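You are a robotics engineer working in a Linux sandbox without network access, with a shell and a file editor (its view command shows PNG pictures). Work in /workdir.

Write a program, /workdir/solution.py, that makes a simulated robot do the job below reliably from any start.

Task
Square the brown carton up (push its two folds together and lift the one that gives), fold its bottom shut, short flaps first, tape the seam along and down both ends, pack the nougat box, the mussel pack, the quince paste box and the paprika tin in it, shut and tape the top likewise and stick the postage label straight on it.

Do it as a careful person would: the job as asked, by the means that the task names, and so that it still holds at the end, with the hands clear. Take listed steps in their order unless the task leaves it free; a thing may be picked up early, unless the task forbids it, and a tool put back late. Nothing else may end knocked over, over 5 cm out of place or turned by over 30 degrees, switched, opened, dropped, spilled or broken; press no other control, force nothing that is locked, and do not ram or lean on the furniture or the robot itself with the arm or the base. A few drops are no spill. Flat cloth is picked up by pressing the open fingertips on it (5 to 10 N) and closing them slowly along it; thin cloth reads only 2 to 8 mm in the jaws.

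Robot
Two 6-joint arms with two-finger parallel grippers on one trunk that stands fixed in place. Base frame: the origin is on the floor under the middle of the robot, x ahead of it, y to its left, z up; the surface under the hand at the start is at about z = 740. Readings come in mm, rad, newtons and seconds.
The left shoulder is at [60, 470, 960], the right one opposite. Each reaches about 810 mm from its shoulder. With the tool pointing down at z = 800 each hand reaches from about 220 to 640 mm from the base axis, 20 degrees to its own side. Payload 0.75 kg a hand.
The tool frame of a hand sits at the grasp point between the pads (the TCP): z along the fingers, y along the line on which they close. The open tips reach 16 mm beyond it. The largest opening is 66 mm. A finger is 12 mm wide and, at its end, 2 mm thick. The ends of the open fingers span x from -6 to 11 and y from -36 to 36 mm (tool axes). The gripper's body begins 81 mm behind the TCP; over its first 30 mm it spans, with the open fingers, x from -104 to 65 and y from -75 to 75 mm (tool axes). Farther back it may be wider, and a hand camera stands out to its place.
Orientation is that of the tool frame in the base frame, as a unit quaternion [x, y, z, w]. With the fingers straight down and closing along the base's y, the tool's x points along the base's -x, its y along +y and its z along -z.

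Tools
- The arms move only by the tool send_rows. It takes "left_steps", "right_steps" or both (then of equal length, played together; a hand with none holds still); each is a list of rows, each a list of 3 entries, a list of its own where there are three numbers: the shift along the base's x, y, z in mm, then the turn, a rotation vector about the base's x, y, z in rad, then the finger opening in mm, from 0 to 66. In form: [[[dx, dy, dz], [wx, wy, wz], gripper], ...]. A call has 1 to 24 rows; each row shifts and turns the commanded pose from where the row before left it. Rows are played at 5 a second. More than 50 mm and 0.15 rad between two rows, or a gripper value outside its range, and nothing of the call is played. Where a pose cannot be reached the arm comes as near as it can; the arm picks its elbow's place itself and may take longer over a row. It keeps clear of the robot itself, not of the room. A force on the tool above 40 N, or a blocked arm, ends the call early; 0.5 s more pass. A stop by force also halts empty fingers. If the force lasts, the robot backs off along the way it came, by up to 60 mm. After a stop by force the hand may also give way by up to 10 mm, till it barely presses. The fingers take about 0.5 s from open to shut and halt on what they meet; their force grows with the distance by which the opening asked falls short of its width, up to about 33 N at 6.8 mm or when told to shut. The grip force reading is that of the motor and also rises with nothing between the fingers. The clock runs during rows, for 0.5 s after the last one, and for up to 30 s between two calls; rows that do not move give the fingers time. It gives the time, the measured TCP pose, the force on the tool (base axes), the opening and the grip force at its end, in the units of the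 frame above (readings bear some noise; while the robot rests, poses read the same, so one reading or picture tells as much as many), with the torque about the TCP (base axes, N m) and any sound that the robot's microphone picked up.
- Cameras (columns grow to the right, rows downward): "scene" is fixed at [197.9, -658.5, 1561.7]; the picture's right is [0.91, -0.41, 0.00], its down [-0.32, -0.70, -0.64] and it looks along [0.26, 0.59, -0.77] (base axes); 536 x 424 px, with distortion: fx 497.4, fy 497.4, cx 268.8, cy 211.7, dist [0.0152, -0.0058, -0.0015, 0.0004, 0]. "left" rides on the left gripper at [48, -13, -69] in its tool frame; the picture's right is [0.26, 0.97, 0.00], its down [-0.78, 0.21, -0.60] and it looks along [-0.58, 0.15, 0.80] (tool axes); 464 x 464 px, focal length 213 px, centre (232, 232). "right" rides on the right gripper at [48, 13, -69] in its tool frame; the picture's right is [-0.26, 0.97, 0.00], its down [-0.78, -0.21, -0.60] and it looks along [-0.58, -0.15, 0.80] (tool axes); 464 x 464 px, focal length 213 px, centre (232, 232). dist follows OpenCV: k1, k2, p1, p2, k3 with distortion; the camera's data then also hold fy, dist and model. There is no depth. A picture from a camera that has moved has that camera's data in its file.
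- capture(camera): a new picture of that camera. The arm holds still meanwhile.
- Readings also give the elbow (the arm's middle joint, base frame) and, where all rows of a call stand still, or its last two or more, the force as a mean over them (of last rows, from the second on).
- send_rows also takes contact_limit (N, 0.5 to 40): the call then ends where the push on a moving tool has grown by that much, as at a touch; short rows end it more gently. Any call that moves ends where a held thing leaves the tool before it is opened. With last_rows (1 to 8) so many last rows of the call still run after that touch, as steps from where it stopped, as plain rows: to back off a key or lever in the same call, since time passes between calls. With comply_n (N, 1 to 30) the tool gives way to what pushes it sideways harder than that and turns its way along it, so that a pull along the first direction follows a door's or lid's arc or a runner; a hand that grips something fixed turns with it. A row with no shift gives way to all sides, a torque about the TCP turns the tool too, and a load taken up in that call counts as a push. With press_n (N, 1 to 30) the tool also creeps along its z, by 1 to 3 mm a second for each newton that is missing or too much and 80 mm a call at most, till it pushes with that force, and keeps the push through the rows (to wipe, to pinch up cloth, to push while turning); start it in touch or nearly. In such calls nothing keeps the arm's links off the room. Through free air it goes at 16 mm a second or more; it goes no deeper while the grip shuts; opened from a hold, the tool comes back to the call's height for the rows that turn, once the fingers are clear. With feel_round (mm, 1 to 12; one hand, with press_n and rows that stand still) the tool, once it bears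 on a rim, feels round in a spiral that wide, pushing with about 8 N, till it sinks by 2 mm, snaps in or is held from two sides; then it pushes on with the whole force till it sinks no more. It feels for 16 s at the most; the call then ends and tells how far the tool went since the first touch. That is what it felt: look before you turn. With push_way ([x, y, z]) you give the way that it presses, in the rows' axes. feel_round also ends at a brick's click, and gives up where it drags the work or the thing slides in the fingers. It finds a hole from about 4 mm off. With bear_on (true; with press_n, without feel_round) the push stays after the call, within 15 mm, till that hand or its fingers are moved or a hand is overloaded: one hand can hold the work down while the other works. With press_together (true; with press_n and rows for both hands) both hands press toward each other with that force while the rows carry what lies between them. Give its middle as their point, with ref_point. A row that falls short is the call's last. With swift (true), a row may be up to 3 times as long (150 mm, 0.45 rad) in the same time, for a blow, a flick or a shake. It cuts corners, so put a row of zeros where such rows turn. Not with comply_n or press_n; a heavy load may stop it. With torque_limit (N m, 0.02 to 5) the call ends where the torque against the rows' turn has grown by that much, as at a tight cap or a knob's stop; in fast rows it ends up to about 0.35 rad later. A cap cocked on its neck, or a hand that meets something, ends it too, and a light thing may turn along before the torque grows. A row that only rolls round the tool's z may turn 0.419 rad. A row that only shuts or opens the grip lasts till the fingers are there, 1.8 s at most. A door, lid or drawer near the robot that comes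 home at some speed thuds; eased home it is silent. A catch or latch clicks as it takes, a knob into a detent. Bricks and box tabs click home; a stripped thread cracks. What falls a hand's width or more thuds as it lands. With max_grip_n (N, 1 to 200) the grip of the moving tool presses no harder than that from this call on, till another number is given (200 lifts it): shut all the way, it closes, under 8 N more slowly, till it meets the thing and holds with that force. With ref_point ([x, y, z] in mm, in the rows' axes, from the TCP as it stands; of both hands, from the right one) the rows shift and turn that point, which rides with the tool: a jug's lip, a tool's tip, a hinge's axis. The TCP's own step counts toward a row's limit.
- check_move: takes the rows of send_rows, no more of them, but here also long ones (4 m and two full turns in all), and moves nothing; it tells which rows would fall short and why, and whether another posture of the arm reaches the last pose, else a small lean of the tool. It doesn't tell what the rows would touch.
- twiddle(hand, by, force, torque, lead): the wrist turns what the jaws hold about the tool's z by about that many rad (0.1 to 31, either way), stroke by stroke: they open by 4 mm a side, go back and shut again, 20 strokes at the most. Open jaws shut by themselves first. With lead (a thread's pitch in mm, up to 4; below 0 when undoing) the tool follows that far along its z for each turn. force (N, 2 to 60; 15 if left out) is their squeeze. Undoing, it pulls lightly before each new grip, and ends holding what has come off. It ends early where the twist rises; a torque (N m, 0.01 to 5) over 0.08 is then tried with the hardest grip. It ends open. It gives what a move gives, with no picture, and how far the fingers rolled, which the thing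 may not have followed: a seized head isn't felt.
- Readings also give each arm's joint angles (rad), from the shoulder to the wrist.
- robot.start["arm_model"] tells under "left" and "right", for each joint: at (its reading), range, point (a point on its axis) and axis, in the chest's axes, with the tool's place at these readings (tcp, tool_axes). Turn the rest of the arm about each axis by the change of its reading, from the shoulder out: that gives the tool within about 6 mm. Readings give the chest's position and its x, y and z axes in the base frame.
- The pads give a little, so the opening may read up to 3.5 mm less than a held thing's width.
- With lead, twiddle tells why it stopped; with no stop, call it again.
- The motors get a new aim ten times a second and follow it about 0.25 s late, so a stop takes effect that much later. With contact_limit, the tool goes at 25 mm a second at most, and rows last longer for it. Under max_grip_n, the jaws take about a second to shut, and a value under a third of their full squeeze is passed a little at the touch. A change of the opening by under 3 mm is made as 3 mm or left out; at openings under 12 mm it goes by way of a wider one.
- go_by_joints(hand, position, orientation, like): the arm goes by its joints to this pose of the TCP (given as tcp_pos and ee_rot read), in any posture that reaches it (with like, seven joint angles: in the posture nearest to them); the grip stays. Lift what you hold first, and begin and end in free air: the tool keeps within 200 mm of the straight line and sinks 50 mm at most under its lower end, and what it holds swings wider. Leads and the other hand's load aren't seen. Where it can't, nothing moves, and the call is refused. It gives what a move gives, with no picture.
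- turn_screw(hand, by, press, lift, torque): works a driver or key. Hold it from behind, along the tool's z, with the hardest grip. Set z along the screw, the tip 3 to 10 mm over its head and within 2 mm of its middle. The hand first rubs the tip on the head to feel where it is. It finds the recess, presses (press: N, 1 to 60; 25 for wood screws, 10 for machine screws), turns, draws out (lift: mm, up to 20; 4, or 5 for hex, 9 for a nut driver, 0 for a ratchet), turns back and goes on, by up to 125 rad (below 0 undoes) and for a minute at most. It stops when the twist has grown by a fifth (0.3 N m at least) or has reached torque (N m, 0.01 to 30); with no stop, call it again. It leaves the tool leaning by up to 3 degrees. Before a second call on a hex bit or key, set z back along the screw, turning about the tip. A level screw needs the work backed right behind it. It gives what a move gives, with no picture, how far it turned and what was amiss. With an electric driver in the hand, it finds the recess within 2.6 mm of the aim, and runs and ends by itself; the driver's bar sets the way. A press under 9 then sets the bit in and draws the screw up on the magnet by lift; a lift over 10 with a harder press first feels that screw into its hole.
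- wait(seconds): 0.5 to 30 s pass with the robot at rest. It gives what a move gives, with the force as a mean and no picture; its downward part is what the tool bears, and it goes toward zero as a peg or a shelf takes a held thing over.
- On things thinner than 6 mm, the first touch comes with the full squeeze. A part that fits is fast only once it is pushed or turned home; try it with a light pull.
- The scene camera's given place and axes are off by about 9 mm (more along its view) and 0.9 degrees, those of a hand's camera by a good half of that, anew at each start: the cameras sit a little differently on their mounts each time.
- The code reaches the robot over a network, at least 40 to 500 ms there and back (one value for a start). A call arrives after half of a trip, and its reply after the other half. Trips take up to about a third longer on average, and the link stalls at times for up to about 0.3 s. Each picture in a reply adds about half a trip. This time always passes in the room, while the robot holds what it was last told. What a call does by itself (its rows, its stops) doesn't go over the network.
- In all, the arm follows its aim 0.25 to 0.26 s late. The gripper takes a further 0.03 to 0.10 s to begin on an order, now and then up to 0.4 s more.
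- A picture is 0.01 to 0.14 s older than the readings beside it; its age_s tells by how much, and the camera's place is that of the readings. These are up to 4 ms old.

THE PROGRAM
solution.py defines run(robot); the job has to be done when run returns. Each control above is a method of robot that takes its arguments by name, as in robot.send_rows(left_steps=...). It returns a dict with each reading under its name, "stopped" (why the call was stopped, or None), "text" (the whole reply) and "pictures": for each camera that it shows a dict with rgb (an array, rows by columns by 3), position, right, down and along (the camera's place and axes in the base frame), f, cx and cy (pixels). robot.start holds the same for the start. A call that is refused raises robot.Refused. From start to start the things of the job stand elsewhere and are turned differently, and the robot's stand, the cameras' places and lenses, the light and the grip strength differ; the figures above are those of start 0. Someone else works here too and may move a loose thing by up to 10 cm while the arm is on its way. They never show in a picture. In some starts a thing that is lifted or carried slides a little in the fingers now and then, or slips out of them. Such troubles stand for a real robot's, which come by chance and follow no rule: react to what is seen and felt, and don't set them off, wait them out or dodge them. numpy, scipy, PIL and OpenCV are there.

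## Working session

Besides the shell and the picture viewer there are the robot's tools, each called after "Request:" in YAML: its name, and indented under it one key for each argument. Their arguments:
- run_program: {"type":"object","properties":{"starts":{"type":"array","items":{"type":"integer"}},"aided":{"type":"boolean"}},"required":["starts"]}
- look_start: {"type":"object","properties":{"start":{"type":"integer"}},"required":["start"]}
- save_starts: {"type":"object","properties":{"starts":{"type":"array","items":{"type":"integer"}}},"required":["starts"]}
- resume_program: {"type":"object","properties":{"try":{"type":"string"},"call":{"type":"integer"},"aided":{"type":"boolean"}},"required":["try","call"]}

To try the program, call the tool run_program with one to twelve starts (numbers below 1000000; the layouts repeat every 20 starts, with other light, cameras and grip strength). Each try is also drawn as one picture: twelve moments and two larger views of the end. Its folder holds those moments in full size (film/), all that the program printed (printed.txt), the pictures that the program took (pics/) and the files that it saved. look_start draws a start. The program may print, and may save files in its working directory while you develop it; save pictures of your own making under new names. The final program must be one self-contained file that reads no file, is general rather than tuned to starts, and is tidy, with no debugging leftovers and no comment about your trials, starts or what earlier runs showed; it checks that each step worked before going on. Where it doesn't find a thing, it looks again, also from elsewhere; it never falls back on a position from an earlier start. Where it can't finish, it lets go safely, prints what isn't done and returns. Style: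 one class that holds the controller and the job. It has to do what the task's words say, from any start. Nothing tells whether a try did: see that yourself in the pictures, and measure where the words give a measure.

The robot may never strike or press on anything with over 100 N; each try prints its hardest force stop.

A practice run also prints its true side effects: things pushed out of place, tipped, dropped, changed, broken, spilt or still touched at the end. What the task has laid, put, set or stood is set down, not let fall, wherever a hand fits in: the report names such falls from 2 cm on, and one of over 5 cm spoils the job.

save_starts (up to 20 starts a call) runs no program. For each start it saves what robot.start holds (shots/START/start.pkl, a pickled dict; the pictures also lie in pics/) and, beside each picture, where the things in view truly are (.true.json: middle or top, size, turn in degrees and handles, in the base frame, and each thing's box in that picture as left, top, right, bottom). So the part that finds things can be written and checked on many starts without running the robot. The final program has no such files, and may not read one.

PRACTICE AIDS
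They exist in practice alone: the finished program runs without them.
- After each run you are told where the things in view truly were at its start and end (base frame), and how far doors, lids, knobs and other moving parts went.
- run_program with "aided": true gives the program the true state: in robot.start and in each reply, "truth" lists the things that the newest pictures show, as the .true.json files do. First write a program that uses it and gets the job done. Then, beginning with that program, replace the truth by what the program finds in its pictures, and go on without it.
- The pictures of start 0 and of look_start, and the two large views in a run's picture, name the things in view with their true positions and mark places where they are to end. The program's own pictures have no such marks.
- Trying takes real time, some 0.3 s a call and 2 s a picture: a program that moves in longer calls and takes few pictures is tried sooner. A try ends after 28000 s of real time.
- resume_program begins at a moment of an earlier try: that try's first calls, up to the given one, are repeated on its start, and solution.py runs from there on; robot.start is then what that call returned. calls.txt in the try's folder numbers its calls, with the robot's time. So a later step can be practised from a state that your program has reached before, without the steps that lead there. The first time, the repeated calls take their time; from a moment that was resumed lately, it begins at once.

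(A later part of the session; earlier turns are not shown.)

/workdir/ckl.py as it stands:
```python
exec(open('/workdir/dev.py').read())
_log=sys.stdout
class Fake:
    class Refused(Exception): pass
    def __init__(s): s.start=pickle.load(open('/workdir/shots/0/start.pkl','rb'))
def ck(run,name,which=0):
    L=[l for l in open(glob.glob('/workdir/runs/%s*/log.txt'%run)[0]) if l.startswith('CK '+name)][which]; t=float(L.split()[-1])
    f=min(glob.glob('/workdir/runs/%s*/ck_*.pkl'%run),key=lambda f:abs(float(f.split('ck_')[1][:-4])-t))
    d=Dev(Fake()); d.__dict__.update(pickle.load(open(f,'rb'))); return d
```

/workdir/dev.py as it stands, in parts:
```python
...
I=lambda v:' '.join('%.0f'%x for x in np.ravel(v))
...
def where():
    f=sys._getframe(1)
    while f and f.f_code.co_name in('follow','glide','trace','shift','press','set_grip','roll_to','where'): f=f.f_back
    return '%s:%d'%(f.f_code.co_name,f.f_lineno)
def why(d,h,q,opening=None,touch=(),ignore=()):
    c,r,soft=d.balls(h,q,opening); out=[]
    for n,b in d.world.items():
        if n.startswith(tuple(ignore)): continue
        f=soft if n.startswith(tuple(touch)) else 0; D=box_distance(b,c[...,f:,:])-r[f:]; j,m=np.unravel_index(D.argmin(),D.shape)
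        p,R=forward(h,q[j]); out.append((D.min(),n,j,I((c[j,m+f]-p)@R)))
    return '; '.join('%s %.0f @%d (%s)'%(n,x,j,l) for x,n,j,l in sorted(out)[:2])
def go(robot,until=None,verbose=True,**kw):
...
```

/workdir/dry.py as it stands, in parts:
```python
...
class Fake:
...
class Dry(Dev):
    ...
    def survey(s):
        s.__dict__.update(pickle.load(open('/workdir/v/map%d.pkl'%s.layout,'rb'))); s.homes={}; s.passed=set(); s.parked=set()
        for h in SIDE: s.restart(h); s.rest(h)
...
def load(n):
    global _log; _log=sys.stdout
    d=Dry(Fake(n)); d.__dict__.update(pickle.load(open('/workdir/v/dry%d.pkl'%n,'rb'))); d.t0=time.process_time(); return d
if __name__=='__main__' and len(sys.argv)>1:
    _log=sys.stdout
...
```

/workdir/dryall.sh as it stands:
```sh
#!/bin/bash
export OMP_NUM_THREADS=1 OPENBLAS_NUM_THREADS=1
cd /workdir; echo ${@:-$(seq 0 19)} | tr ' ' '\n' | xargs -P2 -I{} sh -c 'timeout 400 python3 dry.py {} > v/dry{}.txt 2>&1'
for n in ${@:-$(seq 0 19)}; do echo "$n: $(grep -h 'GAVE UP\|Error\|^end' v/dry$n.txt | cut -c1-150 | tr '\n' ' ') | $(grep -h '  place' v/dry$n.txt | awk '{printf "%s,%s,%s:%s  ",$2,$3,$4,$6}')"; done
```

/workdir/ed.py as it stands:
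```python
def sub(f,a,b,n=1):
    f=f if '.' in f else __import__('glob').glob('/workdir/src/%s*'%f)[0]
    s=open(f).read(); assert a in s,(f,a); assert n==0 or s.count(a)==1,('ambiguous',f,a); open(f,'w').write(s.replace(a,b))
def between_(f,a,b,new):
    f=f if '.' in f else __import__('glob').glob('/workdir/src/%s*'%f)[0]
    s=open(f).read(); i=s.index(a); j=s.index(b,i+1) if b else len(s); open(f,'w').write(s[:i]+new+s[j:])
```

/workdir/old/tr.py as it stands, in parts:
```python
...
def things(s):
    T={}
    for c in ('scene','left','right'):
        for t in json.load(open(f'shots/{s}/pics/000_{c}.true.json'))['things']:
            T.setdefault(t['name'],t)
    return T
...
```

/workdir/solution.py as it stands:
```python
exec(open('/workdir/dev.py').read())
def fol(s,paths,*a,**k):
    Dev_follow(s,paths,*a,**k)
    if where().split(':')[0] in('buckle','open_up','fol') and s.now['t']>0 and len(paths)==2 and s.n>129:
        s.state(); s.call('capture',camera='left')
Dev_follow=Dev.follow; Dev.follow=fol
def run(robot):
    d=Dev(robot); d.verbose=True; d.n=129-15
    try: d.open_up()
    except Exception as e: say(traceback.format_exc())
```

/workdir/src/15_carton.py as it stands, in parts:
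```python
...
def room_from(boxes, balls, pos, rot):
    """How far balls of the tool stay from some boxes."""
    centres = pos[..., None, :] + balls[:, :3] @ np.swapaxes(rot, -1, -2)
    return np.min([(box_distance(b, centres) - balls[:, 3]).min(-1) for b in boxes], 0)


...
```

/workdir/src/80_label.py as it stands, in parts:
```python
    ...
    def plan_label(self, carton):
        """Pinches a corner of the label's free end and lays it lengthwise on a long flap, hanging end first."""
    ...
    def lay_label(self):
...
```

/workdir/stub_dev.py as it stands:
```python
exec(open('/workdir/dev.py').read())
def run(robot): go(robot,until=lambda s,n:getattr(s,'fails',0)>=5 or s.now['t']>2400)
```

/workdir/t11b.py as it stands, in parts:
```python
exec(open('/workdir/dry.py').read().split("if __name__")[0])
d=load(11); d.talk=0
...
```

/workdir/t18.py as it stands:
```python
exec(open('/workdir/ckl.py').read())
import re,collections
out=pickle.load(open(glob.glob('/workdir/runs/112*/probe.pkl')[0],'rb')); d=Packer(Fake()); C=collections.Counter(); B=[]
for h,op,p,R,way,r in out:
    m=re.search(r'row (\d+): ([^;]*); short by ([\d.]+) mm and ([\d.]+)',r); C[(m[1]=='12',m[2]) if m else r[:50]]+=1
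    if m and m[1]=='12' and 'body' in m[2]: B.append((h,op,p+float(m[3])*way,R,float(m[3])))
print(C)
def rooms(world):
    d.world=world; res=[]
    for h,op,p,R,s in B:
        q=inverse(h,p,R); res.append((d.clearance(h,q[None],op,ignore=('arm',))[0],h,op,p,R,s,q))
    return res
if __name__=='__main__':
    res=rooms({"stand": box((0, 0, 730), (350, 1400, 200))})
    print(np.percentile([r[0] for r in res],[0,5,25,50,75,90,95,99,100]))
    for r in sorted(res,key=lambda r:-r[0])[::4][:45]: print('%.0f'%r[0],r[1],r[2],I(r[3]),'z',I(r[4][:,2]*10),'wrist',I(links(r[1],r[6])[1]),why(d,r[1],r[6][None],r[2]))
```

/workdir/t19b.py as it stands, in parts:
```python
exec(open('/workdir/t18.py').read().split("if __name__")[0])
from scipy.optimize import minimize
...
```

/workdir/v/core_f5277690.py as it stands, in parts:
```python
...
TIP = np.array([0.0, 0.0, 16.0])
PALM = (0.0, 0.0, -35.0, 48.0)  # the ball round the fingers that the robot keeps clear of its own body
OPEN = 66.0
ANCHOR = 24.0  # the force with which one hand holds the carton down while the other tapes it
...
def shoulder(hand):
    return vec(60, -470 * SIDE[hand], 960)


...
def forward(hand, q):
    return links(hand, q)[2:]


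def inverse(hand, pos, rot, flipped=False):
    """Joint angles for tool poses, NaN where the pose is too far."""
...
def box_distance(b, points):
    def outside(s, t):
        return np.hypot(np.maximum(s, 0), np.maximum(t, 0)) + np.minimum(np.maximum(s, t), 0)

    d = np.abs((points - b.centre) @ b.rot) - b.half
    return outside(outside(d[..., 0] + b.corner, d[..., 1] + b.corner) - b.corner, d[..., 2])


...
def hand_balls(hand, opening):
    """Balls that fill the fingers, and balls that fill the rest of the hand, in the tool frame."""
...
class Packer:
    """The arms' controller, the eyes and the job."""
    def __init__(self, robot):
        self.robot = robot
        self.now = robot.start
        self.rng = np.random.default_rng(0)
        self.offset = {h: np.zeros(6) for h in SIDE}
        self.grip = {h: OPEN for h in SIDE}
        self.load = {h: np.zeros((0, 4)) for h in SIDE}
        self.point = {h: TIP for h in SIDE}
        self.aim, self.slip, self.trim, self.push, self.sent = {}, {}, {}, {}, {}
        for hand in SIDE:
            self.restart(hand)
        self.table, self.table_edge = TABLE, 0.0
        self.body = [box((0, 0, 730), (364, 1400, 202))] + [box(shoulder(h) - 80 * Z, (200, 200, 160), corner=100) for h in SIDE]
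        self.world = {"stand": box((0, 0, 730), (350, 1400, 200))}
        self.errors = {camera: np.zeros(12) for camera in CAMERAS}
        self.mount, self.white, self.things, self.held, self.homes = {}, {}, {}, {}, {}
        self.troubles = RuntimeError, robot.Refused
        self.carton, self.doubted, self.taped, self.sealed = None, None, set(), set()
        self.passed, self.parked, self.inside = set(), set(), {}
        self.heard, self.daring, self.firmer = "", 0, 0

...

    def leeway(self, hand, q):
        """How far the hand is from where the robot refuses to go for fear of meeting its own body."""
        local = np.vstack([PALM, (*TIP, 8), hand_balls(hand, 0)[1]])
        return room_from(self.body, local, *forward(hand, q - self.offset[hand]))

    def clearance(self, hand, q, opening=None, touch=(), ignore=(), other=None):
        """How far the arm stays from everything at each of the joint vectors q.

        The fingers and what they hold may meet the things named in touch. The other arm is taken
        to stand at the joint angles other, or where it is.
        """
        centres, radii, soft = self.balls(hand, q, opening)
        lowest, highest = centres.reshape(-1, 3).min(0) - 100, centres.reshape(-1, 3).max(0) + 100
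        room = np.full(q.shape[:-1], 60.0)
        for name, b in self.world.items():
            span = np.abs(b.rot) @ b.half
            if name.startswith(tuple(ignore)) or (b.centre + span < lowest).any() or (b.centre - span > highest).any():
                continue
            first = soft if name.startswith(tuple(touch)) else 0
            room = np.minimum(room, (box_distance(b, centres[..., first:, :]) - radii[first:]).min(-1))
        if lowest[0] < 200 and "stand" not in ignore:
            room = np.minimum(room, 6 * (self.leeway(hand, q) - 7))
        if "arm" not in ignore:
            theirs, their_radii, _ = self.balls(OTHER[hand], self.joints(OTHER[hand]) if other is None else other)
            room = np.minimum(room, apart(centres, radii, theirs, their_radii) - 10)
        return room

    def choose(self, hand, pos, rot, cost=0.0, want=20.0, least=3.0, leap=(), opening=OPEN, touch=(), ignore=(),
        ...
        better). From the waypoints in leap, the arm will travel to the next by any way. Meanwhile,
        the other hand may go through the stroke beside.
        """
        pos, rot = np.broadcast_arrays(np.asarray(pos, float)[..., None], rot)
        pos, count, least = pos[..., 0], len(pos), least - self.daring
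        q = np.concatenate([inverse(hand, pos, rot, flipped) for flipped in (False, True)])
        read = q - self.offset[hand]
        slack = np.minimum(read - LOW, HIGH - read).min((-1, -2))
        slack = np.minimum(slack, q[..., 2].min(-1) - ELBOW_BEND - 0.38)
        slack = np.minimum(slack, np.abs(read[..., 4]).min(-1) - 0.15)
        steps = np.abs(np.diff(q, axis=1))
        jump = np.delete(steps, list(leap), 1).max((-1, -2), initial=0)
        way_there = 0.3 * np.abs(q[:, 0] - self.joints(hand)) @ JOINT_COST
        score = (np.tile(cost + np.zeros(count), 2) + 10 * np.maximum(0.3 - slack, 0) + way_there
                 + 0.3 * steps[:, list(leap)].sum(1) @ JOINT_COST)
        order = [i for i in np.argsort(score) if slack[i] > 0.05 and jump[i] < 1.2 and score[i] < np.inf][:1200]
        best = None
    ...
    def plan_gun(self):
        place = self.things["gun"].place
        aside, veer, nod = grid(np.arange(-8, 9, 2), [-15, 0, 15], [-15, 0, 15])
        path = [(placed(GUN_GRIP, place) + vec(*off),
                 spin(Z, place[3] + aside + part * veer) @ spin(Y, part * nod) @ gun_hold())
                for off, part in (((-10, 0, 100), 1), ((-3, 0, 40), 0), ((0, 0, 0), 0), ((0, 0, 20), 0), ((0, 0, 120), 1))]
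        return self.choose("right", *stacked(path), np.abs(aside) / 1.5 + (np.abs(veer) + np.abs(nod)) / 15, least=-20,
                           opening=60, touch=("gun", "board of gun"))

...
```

```bash
cd /workdir; cat v/dryall.txt | cut -c1-200; grep -c 'CK shove' v/dry*.txt | tr '\n' ' '; cat v/oldplaces.txt | awk '{printf "%s,%s,%s:%s  ",$2,$3,$4,$6}'
```

```text
0: end t 1144 calls 592 cpu 87  | 439,-285,-68:5.5  444,-226,-78:0.2  365,-205,-13:4.9  373,-201,-11:3.2  360,-176,-5:4.6  385,-335,-33:8.3  391,-197,-24:4.0  371,-187,-20:1.9  
1: end t 1132 calls 587 cpu 84  | 464,-243,-62:1.1  429,-228,-71:0.4  374,-203,-14:4.9  369,-167,0:2.2  363,-117,-12:3.2  404,-301,-11:7.8  376,-151,-21:2.1  386,-122,-15:1.7  
2: GAVE UP the right hand cannot get there @ choose:1114 < plan_gun:2068 < approach:1500 < take_gun:2072 < seal:2159 end t 283 calls 147 cpu 30  | 483,-208,-68:1.2  430,-232,-75:0.2  359,-157,-16:3.8 
3: end t 1164 calls 605 cpu 72  | 430,-228,-86:3.9  441,-202,-86:0.2  409,-197,-22:13.1  413,-189,-4:2.8  420,-138,-26:5.2  412,-326,-13:7.8  416,-131,-18:4.3  416,-111,-13:1.6  
4: end t 1127 calls 589 cpu 84  | 454,-169,89:5.8  425,-142,89:0.8  357,-146,-18:4.0  375,-165,-10:2.8  384,-109,-15:3.3  410,-292,-7:8.0  374,-149,-22:1.6  377,-71,-18:1.8  
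5: GAVE UP the right hand cannot get there @ choose:1114 < plan_gun:2068 < approach:1500 < take_gun:2072 < seal:2159 end t 353 calls 177 cpu 42  | 362,-292,-90:7.8  393,-250,-83:0.2  357,-230,-14:11.8
6: end t 1197 calls 624 cpu 75  | 501,-156,-82:1.1  417,-121,89:0.7  380,-174,-20:4.9  386,-169,-3:2.2  369,-86,-17:3.3  361,-236,1:7.8  376,-157,-22:6.7  357,-80,1:1.5  
7: end t 1125 calls 586 cpu 86  | 379,-250,-82:4.0  423,-236,-82:0.2  366,-179,-12:4.3  391,-182,-5:2.5  351,-147,-13:4.0  404,-326,-14:8.1  377,-161,-20:8.2  373,-147,10:4.5  
8: end t 1145 calls 602 cpu 79  | 451,-199,-71:1.9  412,-149,-76:0.8  376,-187,-15:4.8  406,-142,1:1.8  383,-109,-22:3.2  396,-279,-2:7.8  375,-147,-22:1.5  372,-82,-17:1.6  
9: end t 1179 calls 609 cpu 77  | 448,-193,-70:1.9  398,-185,-63:0.8  380,-172,-20:4.9  404,-156,-2:2.2  375,-100,-21:3.6  381,-269,-9:8.0  376,-148,-22:1.7  368,-51,-17:2.2  
10: GAVE UP the right hand cannot get there @ choose:1114 < plan_gun:2068 < approach:1500 < take_gun:2072 < seal:2159 end t 399 calls 208 cpu 27  | 386,-337,-80:16.8  422,-289,-81:2.4  375,-230,-13:7.
11: end t 1234 calls 647 cpu 83  | 392,-210,-90:15.2  408,-212,-89:0.2  419,-212,-28:16.8  421,-216,-15:5.4  415,-175,-12:5.7  403,-293,0:17.1  419,-160,-24:9.8  405,-132,4:4.8  
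12: end t 1145 calls 604 cpu 71  | 503,-206,-67:1.0  421,-231,-61:0.8  414,-184,-25:10.9  412,-151,-5:2.2  409,-93,-19:3.4  401,-284,-4:7.8  404,-106,-14:8.6  404,-121,8:2.6  
13: end t 1111 calls 574 cpu 84  | 452,-249,-52:3.6  395,-186,-53:1.3  362,-162,-13:4.1  375,-165,-10:2.8  345,-132,-5:3.3  395,-338,-16:8.8  377,-151,-22:2.8  368,-150,-22:1.9  
14: end t 1170 calls 615 cpu 78  | 394,-161,90:4.0  411,-117,88:0.7  353,-151,-17:4.2  370,-147,-1:2.2  342,-80,-21:2.9  382,-272,-6:7.8  372,-208,-27:8.1  378,-124,16:2.7  
15: end t 1159 calls 617 cpu 76  | 414,-163,-89:3.1  425,-194,-89:0.6  413,-188,-25:11.5  403,-140,-1:1.8  422,-112,-28:4.8  396,-266,0:7.8  413,-177,-23:4.0  408,-86,-13:1.6  
16: end t 1300 calls 680 cpu 104  | 436,-296,-56:9.9  423,-235,-63:0.9  389,-191,-17:14.0  424,-205,-18:6.4  386,-181,-8:5.2  424,-406,-22:16.7  371,-205,-25:6.2  379,-265,-29:2.1  
17: end t 1149 calls 600 cpu 83  | 496,-211,-69:2.4  443,-230,-77:0.2  377,-183,-15:4.7  384,-179,-3:2.2  377,-111,-24:3.2  381,-281,-6:7.8  375,-147,-22:1.5  366,-94,-17:1.6  
18: end t 1200 calls 617 cpu 82  | 421,-298,-67:3.8  408,-248,-71:0.7  361,-221,-9:5.9  351,-212,-4:2.8  361,-177,-7:4.6  382,-350,-4:8.8  374,-195,-23:8.9  369,-159,2:6.2  
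19: end t 1194 calls 621 cpu 73  | 404,-310,-82:5.7  401,-251,-77:0.3  347,-203,-17:6.2  394,-192,1:1.7  324,-185,-14:4.5  371,-336,-4:8.6  377,-216,-24:8.9  371,-214,14:4.1  
v/dry0.txt:0 v/dry1.txt:0 v/dry10.txt:1 v/dry11.txt:1 v/dry12.txt:0 v/dry13.txt:0 v/dry14.txt:1 v/dry15.txt:1 v/dry16.txt:0 v/dry17.txt:0 v/dry18.txt:0 v/dry19.txt:1 v/dry2.txt:0 v/dry3.txt:0 v/dry4.txt:0 v/dry5.txt:1 v/dry6.txt:0 v/dry7.txt:1 v/dry8.txt:0 v/dry9.txt:0 v/dry_a.txt:0 v/dryall.txt:0 419,-284,-61:3.6  464,-243,-62:1.1  471,-181,-75:1.2  458,-227,-80:1.9  443,-167,84:3.6  433,-292,-37:7.4  496,-159,-82:1.2  424,-250,-69:2.0  472,-223,-72:1.3  470,-201,-73:1.2  345,-341,-80:12.2  406,-205,-86:14.6  492,-212,-70:1.0  429,-239,-57:3.4  461,-178,-74:1.7  484,-164,83:3.2  420,-304,-68:4.7  427,-205,-63:3.5  412,-293,-65:2.1  420,-316,-82:5.6  
```

```bash
cd /workdir && export OMP_NUM_THREADS=1 OPENBLAS_NUM_THREADS=1; cat > t21.py <<'E'
exec(open('/workdir/dry.py').read().split("if __name__")[0])
for n in range(20):
    d=Dry(Fake(n)); d.layout=n; d.t0=0; d.survey(); d.talk=False; body=d.body
    d.body=[box((0,0,0),(1,1,1))]
    s=d.plan_gun(); d.body=body; h='right'
    local=np.vstack([PALM,(*TIP,8),hand_balls(h,0)[1]]); pos,rot=forward(h,s.q-d.offset[h]); c=pos[:,None]+local[:,:3]@np.swapaxes(rot,1,2)
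    out=[]
    for b in (body[0],body[2]):
        D=box_distance(b,c)-local[:,3]; j,m=np.unravel_index(D.argmin(),D.shape); out.append('%.0f @%d (%s)'%(D.min(),j,I(local[m])))
    print(n,I(d.things['gun'].place),I(s.pos[2]),out)
E
python3 t21.py
```

```text
0 435 -580 774 4 384 -602 765 ['26 @1 (-95 -15 -133 10)', '86 @1 (0 0 -220 35)']
1 463 -546 779 8 414 -571 770 ['53 @1 (-95 -15 -133 10)', '95 @1 (0 0 -220 35)']
2 419 -511 778 -5 365 -524 770 ['1 @1 (-95 15 -133 10)', '-11 @0 (0 0 -220 35)']
3 502 -537 776 -4 449 -552 767 ['87 @0 (-95 -15 -133 10)', '68 @0 (0 0 -220 35)']
4 421 -476 774 361 370 -495 765 ['14 @1 (-95 15 -133 10)', '18 @1 (0 0 -220 35)']
5 403 -574 778 358 350 -590 768 ['-5 @3 (-95 -15 -133 10)', '41 @1 (0 0 -220 35)']
6 465 -473 778 0 413 -492 769 ['53 @0 (-95 -15 -133 10)', '22 @0 (0 0 -220 35)']
7 461 -552 775 0 409 -571 766 ['51 @1 (-95 -15 -133 10)', '81 @1 (0 0 -220 35)']
8 453 -521 778 14 407 -551 768 ['54 @1 (-95 -15 -133 10)', '93 @1 (0 0 -220 35)']
9 440 -506 775 2 389 -525 766 ['29 @0 (-95 -15 -133 10)', '8 @0 (0 0 -220 35)']
10 391 -643 775 10 343 -669 766 ['-9 @3 (-95 -15 -133 10)', '120 @0 (-24 -64 -91 12)']
11 496 -472 776 -4 443 -486 767 ['78 @0 (-95 -15 -133 10)', '49 @0 (0 0 -220 35)']
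12 507 -575 776 12 460 -604 767 ['103 @1 (-95 -15 -133 10)', '161 @1 (0 0 -220 35)']
13 432 -537 775 -8 378 -547 766 ['21 @0 (-95 15 -133 10)', '-1 @0 (0 0 -220 35)']
14 428 -472 777 14 382 -501 768 ['24 @1 (-95 -15 -133 10)', '46 @1 (0 0 -220 35)']
15 500 -441 779 357 447 -456 770 ['85 @0 (-95 15 -133 10)', '57 @0 (0 0 -220 35)']
16 456 -621 776 7 407 -646 766 ['52 @1 (-95 -15 -133 10)', '137 @1 (0 0 -220 35)']
17 457 -510 774 -6 404 -522 765 ['49 @1 (-95 15 -133 10)', '55 @1 (0 0 -220 35)']
18 464 -601 778 6 414 -624 769 ['53 @1 (-95 -15 -133 10)', '124 @1 (0 0 -220 35)']
19 406 -664 775 369 357 -690 766 ['1 @1 (-95 -15 -133 10)', '147 @1 (0 0 -220 35)']
```

```bash
cd /workdir && export OMP_NUM_THREADS=1 OPENBLAS_NUM_THREADS=1 && cat > t19c.py <<'E'
exec(open('/workdir/t18.py').read().split("if __name__")[0])
from scipy.optimize import minimize
B=[b for b in B if inverse(b[0],b[2],b[3])[2]<2.75]
P=np.array([b[2] for b in B]); RS=np.array([b[3] for b in B]); SH=np.array([shoulder(b[0]) for b in B]); S=np.array([SIDE[b[0]] for b in B])
def balls(x):
    zf,rf,yr,zr,rr,xh,zh,rh,xc,zc,rc,rw,rt=x[4:]
    return np.array([(0,0,zf,rf),(0,yr,zr,rr),(0,-yr,zr,rr),(xh,0,zh,rh),(xc,0,zc,rc),(0,0,-150,rw),(0,0,-200,rw),(0,0,8,rt)])
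def room(x,parts=False):
    xf,zt,rp,zp=x[:4]; l=balls(x); C=P[:,None]+l[:,:3]@np.swapaxes(RS,1,2); r=l[:,3]
    a=(box_distance(box((0,0,730),(2*xf,1400,2*(zt-730))),C)-r)
    b=(box_distance(box((0,0,0),(2*rp,2*rp,2*zp),corner=rp),C-SH[:,None]*[1,1,0])-r)
    return np.minimum(a,b) if parts else np.minimum(a,b).min(1)
def loss(x):
    e=room(x); return np.mean(np.where(e>0,1.5*np.minimum(e,25),-np.maximum(e,-30)))
x=np.array([180,830,100,945,-35,48,50,-91,25,-70,-120,30,45,-84,20,35,10.])
for _ in range(4): x=minimize(loss,x,method='Powell',options=dict(maxiter=30)).x; print(x.round(),loss(x))
e=room(x); print(np.percentile(e,[0,5,25,50,75,90,95,99,100])); g=room(x,True).argmin(1)
for k in range(8): print(k,(g==k).sum(),np.percentile(e[g==k],[5,25,50,75,95,100]) if (g==k).any() else '')
E
python3 t19c.py
```

```text
Counter({(True, "the arm would meet the robot's body"): 527, 'every row is in reach': 173})
[ 180.  828.   98.  912.  -31.   49.   47.  -80.   29.  -86. -112.   27.   42.  -86.   22.   25.  -14.] 7.631941602539574
[ 180.  828.   99.  910.  -32.   49.   45.  -80.   31.  -85. -112.   28.   42.  -86.   22.   25.  -14.] 7.604642464487873
[ 180.  828.   99.  910.  -32.   49.   45.  -80.   31.  -85. -112.   28.   42.  -86.   22.   25.  -14.] 7.60449429993311
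[ 180.  828.   99.  910.  -32.   49.   45.  -80.   31.  -85. -112.   28.   42.  -86.   22.   25.  -14.] 7.604329529124558
[-56.86 -21.48  -5.52  -0.84   2.56   6.52   9.7   42.01  85.68]
0 266 [-26.75  -9.19  -1.41   2.91   9.61  85.68]
1 41 [-9.8  -1.75 -0.19  2.65  9.74 76.73]
2 40 [-8.98 -4.64 -1.16  1.73  7.3  13.58]
3 65 [-6.29 -2.11 -0.25  1.62  5.25 14.95]
4 12 [-30.61  -6.9   -2.87   0.27   7.63  14.95]
5 2 [ 9.63 10.28 11.09 11.91 12.56 12.72]
6 33 [-10.37  -5.38  -1.01   1.05  12.3   24.39]
7 0 
```

```bash
cd /workdir && python3 - <<'E'
exec(open('/workdir/ed.py').read())
sub('00','''PALM = (0.0, 0.0, -35.0, 48.0)  # the ball round the fingers that the robot keeps clear of its own body
''','''# The balls (x, y, z, radius) round a hand that the robot keeps clear of its own body.
SHELL = np.array([(0, 0, -32, 49), (0, 45, -80, 31), (0, -45, -80, 31), (-85, 0, -112, 28), (42, 0, -86, 22),
                  (0, 0, -150, 25), (0, 0, -200, 25)], float)
''')
between_('20','    def leeway(','    def clearance(self','')
sub('20','''        if lowest[0] < 200 and "stand" not in ignore:
            room = np.minimum(room, 6 * (self.leeway(hand, q) - 7))
''','''        if lowest[0] < 200 and "stand" not in ignore:
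            # The robot refuses to come nearer to its own body, so that room counts sixfold.
            room = np.minimum(room, 6 * (room_from(self.body, SHELL, *forward(hand, q - self.offset[hand])) - 7))
''')
sub('20','''        self.body = [box((0, 0, 730), (364, 1400, 202))] + [box(shoulder(h) - 80 * Z, (200, 200, 160), corner=100) for h in SIDE]
''','''        self.body = [box((0, 0, 724), (360, 1400, 200))] + [box(shoulder(h) - 100 * Z, (200, 200, 120), corner=100) for h in SIDE]
''')
E
export OMP_NUM_THREADS=1 OPENBLAS_NUM_THREADS=1; cat > t21.py <<'E'
exec(open('/workdir/dry.py').read().split("if __name__")[0])
for n in (2,4,5,9,10,13,19):
    d=Dry(Fake(n)); d.layout=n; d.t0=0; d.survey(); d.talk=False; body=d.body; res=[]
    for d.body in ([box((0,0,0),(1,1,1))],body):
        try: s=d.plan_gun()
        except RuntimeError: res.append('none'); continue
        res.append((s.index,'%.1f'%s.strain,I(room_from(body,SHELL,*forward('right',s.q-d.offset['right'])))))
    print(n,I(d.things['gun'].place),res)
E
python3 t21.py
```

```text
2 419 -511 778 -5 [(np.int64(48), '8.9', '10 7 9 10 32'), (np.int64(48), '12.2', '10 7 9 10 32')]
4 421 -476 774 361 [(np.int64(49), '8.2', '37 21 24 23 47'), (np.int64(49), '8.2', '37 21 24 23 47')]
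5 403 -574 778 358 [(np.int64(40), '7.8', '39 -2 1 1 61'), 'none']
9 440 -506 775 2 [(np.int64(39), '5.8', '37 39 42 42 55'), (np.int64(39), '5.8', '37 39 42 42 55')]
10 391 -643 775 10 [(np.int64(40), '10.4', '36 -4 -0 -1 58'), 'none']
13 432 -537 775 -8 [(np.int64(39), '7.9', '28 29 33 32 47'), (np.int64(39), '7.9', '28 29 33 32 47')]
19 406 -664 775 369 [(np.int64(40), '4.8', '41 9 11 11 64'), (np.int64(40), '4.8', '41 9 11 11 64')]
```

```bash
cd /workdir && for r in runs/*_start{5,10,105,125,130,145,150,2,102,122,142}; do [ -f $r/log.txt ] && grep -q 'spot gun' $r/log.txt && echo $r "guns $(grep -c 'spot gun' $r/log.txt) refusals after: $(sed -n '/spot gun/,$p' $r/log.txt | grep -c "robot's body")  $(grep -m1 'spot gun' $r/log.txt | cut -c1-70) $(grep -m1 'tight right plan_gun' $r/log.txt | cut -c1-90)"; done | tail -22
```

```text
runs/101_start125 guns 1 refusals after: 0     [299] spot gun moved 2.5 e 0.62 c 0.62 403 -576 776 -3 err -0 -0 0     tight right plan_gun stand 2 @1 (-95 15 -133); gun handle 8 @2 (-45 -0 -120)
runs/101_start130 guns 1 refusals after: 0     [313] spot gun moved 6.1 e 0.66 c 0.64 392 -643 775 6 err 1 2 0 -0.    tight right plan_gun stand -7 @1 (-95 -15 -133); gun handle 8 @2 (-45 -0 -120)
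runs/092_start2 guns 1 refusals after: 0     [198] spot gun moved 2.6 e 0.63 c 0.62 418 -510 778 354 err -1 1 0  
runs/093_start2 guns 2 refusals after: 0     [647] spot gun moved 7.5 e 0.64 c 0.58 424 -507 778 355 err -2 1 0  
runs/100_start102 guns 1 refusals after: 0     [201] spot gun moved 0.7 e 0.63 c 0.59 420 -510 780 -5 err -0 -0 0  
runs/101_start122 guns 1 refusals after: 0     [207] spot gun moved 1.5 e 0.62 c 0.62 417 -510 780 -5 err -0 0 -0  
runs/104_start142 guns 5 refusals after: 0     [200] spot gun moved 1.5 e 0.64 c 0.61 418 -510 780 -5 err -0 1 -0  
runs/105_start142 guns 1 refusals after: 0     [200] spot gun moved 1.5 e 0.64 c 0.59 418 -511 780 -5 err -0 0 -0  
runs/109_start142 guns 1 refusals after: 0     [203] spot gun moved 1.9 e 0.60 c 0.58 418 -511 780 -5 err -1 0 -0  
runs/110_start142 guns 1 refusals after: 0     [201] spot gun moved 1.1 e 0.59 c 0.58 418 -511 780 -5 err 0 0 -0 - 
```

```bash
cd /workdir && python3 - <<'E'
exec(open('/workdir/ed.py').read())
sub('20','''counts sixfold.
            room = np.minimum(room, 6 * (room_from(self.body, SHELL, *forward(hand, q - self.offset[hand])) - 7))''','''counts threefold.
            room = np.minimum(room, 3 * (room_from(self.body, SHELL, *forward(hand, q - self.offset[hand])) - 6))''')
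sub('60','least=-20,','least=-35,')
E
export OMP_NUM_THREADS=1 OPENBLAS_NUM_THREADS=1; python3 t21.py | cut -c1-150; ./dryall.sh 2 5 10 11 16 19 | cut -c1-200;  grep -h 'CK shove' v/dry{5,10,11,16,19}.txt; cp stub_dev.py solution.py; sed -i 's/go(robot,until/go(robot,probing=False,until/' stub_dev.py; cp stub_dev.py solution.py
```

```text
2 419 -511 778 -5 [(np.int64(48), '8.9', '10 7 9 10 32'), (np.int64(48), '11.0', '10 7 9 10 32')]
4 421 -476 774 361 [(np.int64(49), '8.2', '37 21 24 23 47'), (np.int64(49), '8.2', '37 21 24 23 47')]
5 403 -574 778 358 [(np.int64(40), '7.8', '39 -2 1 1 61'), (np.int64(40), '18.3', '39 -2 1 1 61')]
9 440 -506 775 2 [(np.int64(39), '5.8', '37 39 42 42 55'), (np.int64(39), '5.8', '37 39 42 42 55')]
10 391 -643 775 10 [(np.int64(40), '10.4', '36 -4 -0 -1 58'), (np.int64(40), '20.2', '36 -4 -0 -1 58')]
13 432 -537 775 -8 [(np.int64(39), '7.9', '28 29 33 32 47'), (np.int64(39), '7.9', '28 29 33 32 47')]
19 406 -664 775 369 [(np.int64(40), '4.8', '41 9 11 11 64'), (np.int64(40), '4.8', '41 9 11 11 64')]
2: end t 1158 calls 596 cpu 115  | 453,-196,-77:2.0  421,-225,-83:0.2  348,-165,-13:3.8  385,-169,1:1.7  357,-86,-7:2.9  380,-291,-23:8.0  362,-103,-34:7.1  348,-100,4:10.8  
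5: end t 1235 calls 636 cpu 84  | 362,-292,-90:7.8  393,-250,-83:0.2  357,-230,-14:11.8  340,-285,-8:5.4  344,-172,-9:4.5  417,-323,-23:10.1  374,-224,-22:10.4  346,-183,-3:7.3  
10: end t 1227 calls 629 cpu 82  | 354,-345,-88:11.4  414,-292,-83:2.4  379,-241,-18:8.7  351,-229,-11:3.4  335,-228,-10:7.1  403,-344,-26:21.3  372,-240,-25:11.2  444,-276,-37:7.3  
11: GAVE UP the left hand cannot get there @ choose:1112 < plan_fold:2039 < fold_and_hold:2045 < seal:2154 end t 306 calls 148 cpu 25  | 392,-210,-90:15.2  429,-198,-88:0.2  424,-213,-28:16.0  
16: GAVE UP no clear way for the right arm @ route:1164 < route:1163 < route:1163 < travel:1218 < begin:1236 < approach:1499 end t 1097 calls 552 cpu 96  | 436,-296,-56:9.9  439,-228,-68:0.7  397,-200
19: end t 1198 calls 622 cpu 68  | 404,-310,-82:5.7  401,-251,-77:0.3  347,-203,-17:6.2  394,-192,1:1.7  324,-185,-14:4.5  371,-336,-4:8.6  377,-216,-24:8.9  371,-214,14:4.1  
CK shove 441 -272 t 88 cpu 23
CK shove 430 -317 t 110 cpu 16
CK shove 471 -190 t 89 cpu 14
CK shove 449 -278 t 87 cpu 17
```

```bash
cd /workdir && tail -12 v/dry11.txt | cut -c1-220; tail -12 v/dry16.txt | cut -c1-220; cat src/70_pack.py | head -120
```

```text
CK bend_square  t 151 cpu 17
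== shutting and taping its bottom t 189
  place 424 -213 -28 strain 16.0 now 420 -190 -90 strain inf (7 s)
CK carry 424 -213 t 189 cpu 24
CK crease 1 t 219 cpu 24
   tight right plan_crease carton flap 02 4 @5 (-24 64 -91); carton flap 00 8 @8 (51 13 -84)
CK crease 3 t 257 cpu 25
CK seal  t 298 cpu 25
   no option left plan_fold of 48 reach [12  8  8  4  4  4  4  4  4  0  0  0  0  8  8  8 24 24 24] limits [12  8  8  4  4  4  4  4  4  0  0  0  0  8  8  8 24 24 24]
GAVE UP the left hand cannot get there @ choose:1112 < plan_fold:2039 < fold_and_hold:2045 < seal:2154
Stopped, as the left hand cannot get there. Not done: shutting and taping its bottom, turning it over, packing it, shutting and taping its top, sticking the label on.
end t 306 calls 148 cpu 25
== shutting and taping its top t 840
  place 369 -202 -27 strain 6.0 now 386 -399 -9 strain inf (11 s)
CK carry 369 -202 t 840 cpu 79
CK crease 1 t 865 cpu 80
CK crease 3 t 908 cpu 80
CK seal  t 946 cpu 80
== sticking the label on t 1089
  place 388 -272 -17 strain 2.0 now 369 -202 -27 strain 6.5 (6 s)
CK lay_label  t 1089 cpu 87
GAVE UP no clear way for the right arm @ route:1164 < route:1163 < route:1163 < travel:1218 < begin:1236 < approach:1499
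Stopped, as no clear way for the right arm. Not done: sticking the label on.
end t 1097 calls 552 cpu 96
    # ------------------------------------------------------------------ packing

    def plan_spread(self, carton):
        """Each hand bends a long flap outward, so that a hand fits in."""
        strokes = []
        for hand, index in long_sides(carton).items():
            inward, start = SIDE[hand] * lid(carton)[2], np.clip(carton.flaps[TOP, index], -30, 25)
            rot, tilt, _, roll = tool_options([15, 22, 30, 38, 46], heading(inward) + np.arange(-75, 76, 15))
            across = np.degrees(np.arctan2(rot[..., 2] @ inward, -rot[:, 2, 2]))
            pos = [on_flap(flap(carton, TOP, index, angle), -1, rot)
                   for angle in np.r_[start + 15, start + 15, np.linspace(start, -95, 7)]]
            pos = [pos[0] + 50 * Z, *pos[1:], pos[-1] + 60 * Z - 15 * inward, pos[-1] + 110 * Z]
            cost = np.where(across < 39, (tilt + across) / 20 + 2 * (roll == 0), np.inf)
            strokes.append(self.choose(hand, np.stack(pos, 1), rot[:, None], cost, 12, 0, opening=0,
                                       ignore=(f"carton flap {TOP}{index}",), beside=strokes and strokes[0]))
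        return strokes

    def spread(self):
        strokes = self.plan_spread(self.carton)
        self.set_about(*strokes)
        self.trace(strokes, [1], 20)
        self.trace(strokes, range(2, 9), 10)
        self.call("wait", seconds=3)
        self.believe(folded(self.carton, TOP, {FRONT: -52, BACK: -52}))
        self.trace(strokes, [9, 10], 15)
        self.see_carton(loose=[TOP])

    def size_of(self, name):
        return 2 * self.things[name].shape.boxes[0].half

    def plan_move(self, hand, name, place, grips, there=None, turning=None, heights=()):
        """Takes a thing at its place by one of some grips, and sets it down there, turned so, from some heights."""
        path = [(there + (turning @ grips.held_pos[..., None])[..., 0] + height, turning @ grips.held_rot) for height in heights]
        if place is not None:
            path = [(placed(grips.pos, place) + z * Z, spin(Z, place[3]) @ grips.rot) for z in (85, 25, 0, 15, 70)] + path
        width = self.size_of(name)[1]
        stroke = self.choose(hand, *stacked(path), grips.cost, 12, -4, leap=[4] * (len(path) > 5),
                             opening=min(width + 10, OPEN), touch=(name, "table", "board", f"carton flap {BOTTOM}"))
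        return changed(stroke, grip=picked(grips, stroke.index), opening=min(width + 22, OPEN))

    def plan_pack(self, carton, name, hand, place=None):
        """Things at the ends go in leaning about their inner lower edge, to keep the hand off the short flaps."""
        (_, ahead, left), size, way = lid(carton), self.size_of(name), np.sign(SLOTS[name][0])
        grips = box_grips(size, [-16, -8, 0, 8, 16], [-16, -8, 0, 8, 16])
        i, lean, yaw = grid(np.arange(len(grips.pos)), [12, 16, 20, 24] if way else [0], [0, 180])
        leaning, half = spin(left, -way * lean), way * size[1] / 2 * ahead
        return self.plan_move(hand, name, place, changed(picked(grips, i), cost=grips.cost[i] + lean / 8),
                              self.slot(carton, name)[:3] - half + leaning @ half,
                              leaning @ spin(Z, heading(left) + yaw),
                              [z * Z - way * inward * ahead for z, inward in ((195, 8), (110, 8), (30, 4), (0, 0))])

    def plan_relay(self, hand, name, spot=None):
        """Takes a thing however it can be reached, to set it down at a spot."""
        size, place = self.size_of(name), self.things[name].place
        grips = box_grips(size, np.arange(-48, 49, 12), vec(-0.2, 0, 0.2) * size[0], np.arange(-20, 21, 10), [-16, 0, 16])
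        if spot is None:
            return self.plan_move(hand, name, place, grips)
        i, yaw = grid(np.arange(len(grips.pos)), [0, 180])
        return self.plan_move(hand, name, place, picked(grips, i), spot[:3], spin(Z, spot[3] + yaw), np.outer([70, 35, 12, -3], Z))

    def slot(self, carton, name):
        """The place for a thing in the carton: its own, or where that is too small for it, on top of what is there."""
        (_, ahead, left), size = lid(carton), self.size_of(name)
        along, aside = SLOTS[name]
        aside = np.sign(aside) * min(abs(aside), (WIDTH - size[0]) / 2 - 4)
        place = vec(*(carton.pos + along * ahead + aside * left)[:2], self.table + 2 * BOARD, heading(left))
        footprint = placed(plane(*np.outer(size[:2], np.linspace(-0.46, 0.46, 7)), 10).reshape(-1, 3), place)
        for b in self.inside.values():
            if box_distance(b, (footprint - carton.pos) @ carton.rot).min() < 0 and not along:
                return vec(*(carton.pos + np.clip(carton.rot @ b.centre @ left, -30, 30) * left)[:2],
                           place[2] + 2 * b.half[2], place[3])
        return place

    def meeting_spots(self):
        """Spots of the table where the left hand could leave a thing for the right one, and how bad each is."""
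        points = plane(np.arange(max(self.table_edge + 45, 240), 560, 15), np.arange(-260, 260, 15), self.table).reshape(-1, 3)
        bad = sum(np.maximum(norm((points - shoulder(hand))[:, :2]) - reach, 0) / 15
                  for hand, reach in (("left", 610), ("right", 560)))
        for height, wanted in ((20, 80), (70, 80), (110, 110), (150, 110)):
            room = [box_distance(b, points + height * Z) for name, b in self.world.items()
                    if not name.startswith(("table", "board"))]
            bad = bad + np.maximum(wanted - np.min(room, 0), 0) / 15
        rim = np.abs(self.on_board(points))
        return points, bad + np.maximum(35 - rim, 0) / 3

    def on_board(self, points):
        """How far points lie within the rim of the goods' board, seen from above."""
        board = self.world["board of goods"]
        return -box_distance(changed(board, half=board.half + 1000 * Z), points)

    def best_spot(self, name, points, bad, strain):
        """The place of least strain where a thing lies flat and free at one of the less bad points, or None."""
        edges = self.things[name].shape.edges[:, :3]
        i, yaw = grid(np.argsort(bad)[:200], np.arange(0, 180, 15))
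        places = np.column_stack([points[i], yaw])
        within = self.on_board(placed(edges, places))
        places[:, 2] += TRAY * (within.min(-1) > 0)
        good = ((within.min(-1) > 0) | (within.max(-1) < -8)) & (self.room_for(placed(edges, places) + 20 * Z) > 17)
        found = []
        for count, place in enumerate(places[good][np.argsort((bad[i] + 2 * self.rng.random(len(i)))[good])][:200]):
            if count > 25 and found:
                break
            with suppress(RuntimeError):
                found.append((strain(place), count, place))
        return min(found)[2] if found else None

    def meeting_spot(self, hand, name):
        """The place where a hand best leaves a thing for the right one to pack, or None."""
        return self.best_spot(name, *self.meeting_spots(), lambda place: (
            self.plan_pack(self.carton, name, "right", place).strain + self.plan_relay(hand, name, place).strain))

    def parking_spot(self, hand, name, due):
        """A place on the board where a thing is well away from the one that is due, or None."""
        points = self.meeting_spots()[0]
        points = points[self.on_board(points) > 20]
        return self.best_spot(name, points, -norm(points - self.things[due].place[:3]) / 20,
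                              lambda place: self.plan_relay(hand, name, place).strain)

    def move_good(self, name, plan, place):
        stroke, size = self.approach(name, plan), self.size_of(name)
```

```bash
cd /workdir && export OMP_NUM_THREADS=1 OPENBLAS_NUM_THREADS=1; cat src/80_label.py; cat > t22.py <<'E'
exec(open('/workdir/dry.py').read().split("if __name__")[0])
d=load(16); s=d.plan_label(d.carton) if 0 else None
import inspect
old=Packer.route
def route(s,h,a,b,margin=25.,**c):
    if margin==25: print('route',h,a,b,s.clearance(h,np.array([a,b]),**c),why(s,h,np.array([a])),'|',why(s,h,np.array([b])),I(forward(h,a)[0]),I(forward(h,b)[0]),room_from(s.body,SHELL,*forward(h,np.array([a,b]))))
    return old(s,h,a,b,margin,**c)
Packer.route=route
for i in range(3):
    try: d.lay_label(); break
    except RuntimeError as e: print(e)
E
python3 t22.py | cut -c1-400
```

```text
    # ------------------------------------------------------------------ labelling

    def plan_label(self, carton):
        """Pinches a corner of the label's free end and lays it lengthwise on a long flap, hanging end first."""
        (top, ahead, left), place = lid(carton), self.things["label"].place
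        azimuth, roll, yaw, along, steeper = grid([-75, -65, -55, -45, 45, 55, 65, 75], [0, 180], [0, 180],
                                                  [-32, -16, 0, 16, 32], [0, 7, 14])
        taking, laying = (frame(tilted(65 - part * steeper, azimuth), y=Z) @ spin(Z, roll) for part in (0, 1))
        side, back = np.outer(-np.sign(azimuth), Y), -unit(taking[..., 2] * [1, 1, 0])
        corner = (13 - LABEL[0] / 2) * X + (LABEL[1] / 2 - 15) * side
        path = [(placed(corner - taking @ TIP + off, place), spin(Z, place[3]) @ taking) for off in
                (60 * back + 35 * Z, 32 * back, 0, 10 * Z - 15 * X, 130 * Z - 30 * X)]
        turning = spin(Z, heading(ahead) + yaw)
        middle = top + (turning @ (31 * side + np.outer(along, X))[..., None])[..., 0]
        offs = [z * Z - inward * unit(corner) for z, inward in ((120, 16), (85, 16), (65, 16), (45, 10), (25, 4), (10, 1), (0, 0))]
        path += [(middle + 3 * Z + (turning @ (corner - laying @ TIP + off)[..., None])[..., 0], turning @ laying)
                 for off in offs + [35 * back + 2 * Z, 65 * back + 60 * Z]]
        cost = (75 - np.abs(azimuth)) / 10 + np.abs(along) / 12 + steeper / 4
        stroke = self.easiest(lambda hand: self.choose(hand, *stacked(path), cost, 8, -5, leap=[4], opening=20,
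                                                       ignore=("label",), touch=("carton",)))
        if not stroke:
            raise RuntimeError("no hand can take the label to the carton")
        return changed(stroke, opening=26, place=vec(*middle[stroke.index], heading(ahead) + yaw[stroke.index]))

    def lay_label(self):
        stroke = self.approach("label", lambda: self.plan_label(self.carton))
        self.check_carton([self.snapshot(camera) for camera in CAMERAS])
        hand, (place, rot) = stroke.hand, (self.things["label"].place, stroke.rot[2])
        hanging = box((place[:3] - 35 * Z - stroke.pos[2]) @ rot, (90, LABEL[1], 70), rot.T @ spin(Z, place[3]))
        self.grasp("label", stroke, 0, 200, fill(hanging, 20))
        self.travel(hand, stroke.q[5], pace=0.4)
        self.settle(hand)
        self.trace([stroke], range(6, 12), 6)
        self.let_go(hand, 12)
        self.trace([stroke], [12], 5)
        self.trace([stroke], [13])
        self.things["label"] = Record(shape=label_shape("card"), place=stroke.place)
        self.see_carton()
        self.find_again("label")

    def plan_dab(self):
        """A fingertip presses the label down spot by spot, from its middle outward."""
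        place = self.things["label"].place
        marks = [(x, y, z) for x in (0, 24, 48, -24, -48) for y in (0, -28, 28) for z in (12, 0)]
        points = placed(np.array([(0, 0, 70)] + marks + [(0, 0, 70)], float), place)
        rot, tilt, _, _ = tool_options([10, 25, 40], place[3] + vec(-90, 90))
        pos = np.stack([touching(point, Z, rot) for point in points], 1)
        return self.choose("right", pos, rot[:, None], tilt / 20, opening=0, touch=("carton", "label"))

    def dab(self):
        stroke = self.plan_dab()
        self.begin(stroke)
        for j in range(1, len(stroke.pos) - 1, 2):
            self.trace([stroke], [j])
            self.trace([stroke], [j + 1], 6, pushes={"right": -4 * Z})
            self.trace([stroke], [j], pushes={"right": np.zeros(3)})
        self.trace([stroke], [-1])
        self.see_carton()
        self.find_again("label")

    def labelled(self):
        off = np.abs((self.things["label"].place[:3] - self.carton.pos) @ self.carton.rot[:, ::2])
        return (off < (HALF_LONG, HALF_WIDE)).all()

    def stick_label(self):
        for _ in range(4):
            if not self.labelled():
                self.bring(lambda carton: [self.plan_label(carton)], self.drag, (370, -130, -10), (35, 60, 15), 5)
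                self.attempt(self.lay_label)
        if not self.labelled():
            raise RuntimeError("the label is not on the carton")
        self.attempt(self.dab)
        if abs(wrap(self.things["label"].place[3] - heading(lid(self.carton)[1]), 180)) > 8:
            raise RuntimeError("the label sits askew")
route right [ 1.57  0.21  1.96 -0.72  1.33  0.58] [ 0.43  0.97  1.06  1.12  1.49 -0.47] [57.97  2.64] stand 58 @0 (-4 34 15); carton wall 1 107 @0 (4 34 15) | carton wall 3 3 @0 (14 -64 -91); carton wall 2 3 @0 (14 -64 -91) 187 -145 923 462 -86 863 [ 74.06 253.41]
route right [ 0.51  0.92  0.82  1.13  1.54 -0.18] [ 0.06  0.18  2.09  1.18  1.36 -0.67] [60. 53.] feeder 60 @0 (13 -20 90); carton wall 2 95 @0 (54 -27 77) | carton flap 10 53 @0 (-8 -27 77); carton flap 12 53 @0 (-8 -27 77) 460 -37 958 376 -272 969 [281.48 202.82]
route left [1.04 0.47 1.21 0.41 0.87 1.11] [1.04 0.47 1.21 0.41 0.87 1.11] [60. 60.] carton flap 12 143 @0 (-4 34 15); carton wall 2 145 @0 (-4 34 15) | carton flap 12 143 @0 (-4 34 15); carton wall 2 145 @0 (-4 34 15) 309 -80 1015 309 -80 1015 [201.36 201.36]
route right [-0.16  0.37  2.04  1.06  1.43 -0.87] [ 0.2  -0.29  2.1   0.54  1.28 -0.21] [52.41 60.  ] carton flap 10 65 @0 (-4 -7 15); carton wall 0 66 @0 (-4 -7 15) | carton flap 10 170 @0 (-4 -7 15); carton wall 0 172 @0 (-4 -7 15) 395 -349 909 312 -317 1020 [185.98 177.72]
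route left [1.04 0.47 1.21 0.41 0.87 1.11] [1.09 0.59 1.   0.35 0.94 1.21] [60. 60.] carton flap 12 143 @0 (-4 34 15); carton wall 2 145 @0 (-4 34 15) | carton flap 12 145 @0 (-4 34 15); carton wall 2 147 @0 (-4 34 15) 309 -80 1015 301 -117 1019 [201.36 201.12]
route right [ 0.2  -0.29  2.1   0.54  1.28 -0.21] [ 0.14 -0.33  2.12  0.54  1.33 -0.26] [60. 60.] carton flap 10 164 @0 (-4 -34 15); carton wall 0 165 @0 (-4 -34 15) | carton flap 10 176 @0 (-4 -34 15); carton wall 0 177 @0 (-4 -34 15) 312 -317 1020 305 -336 1024 [177.72 167.92]
```

```bash
cd /workdir && python3 - <<'E'
exec(open('/workdir/ed.py').read())
sub('20','q[..., 2].min(-1) - ELBOW_BEND - 0.38)','q[..., 2].min(-1) - ELBOW_BEND - 0.38 + self.daring / 100)')
E
cat solution.py
```

```text
exec(open('/workdir/dev.py').read())
def run(robot): go(robot,probing=False,until=lambda s,n:getattr(s,'fails',0)>=5 or s.now['t']>2400)
```

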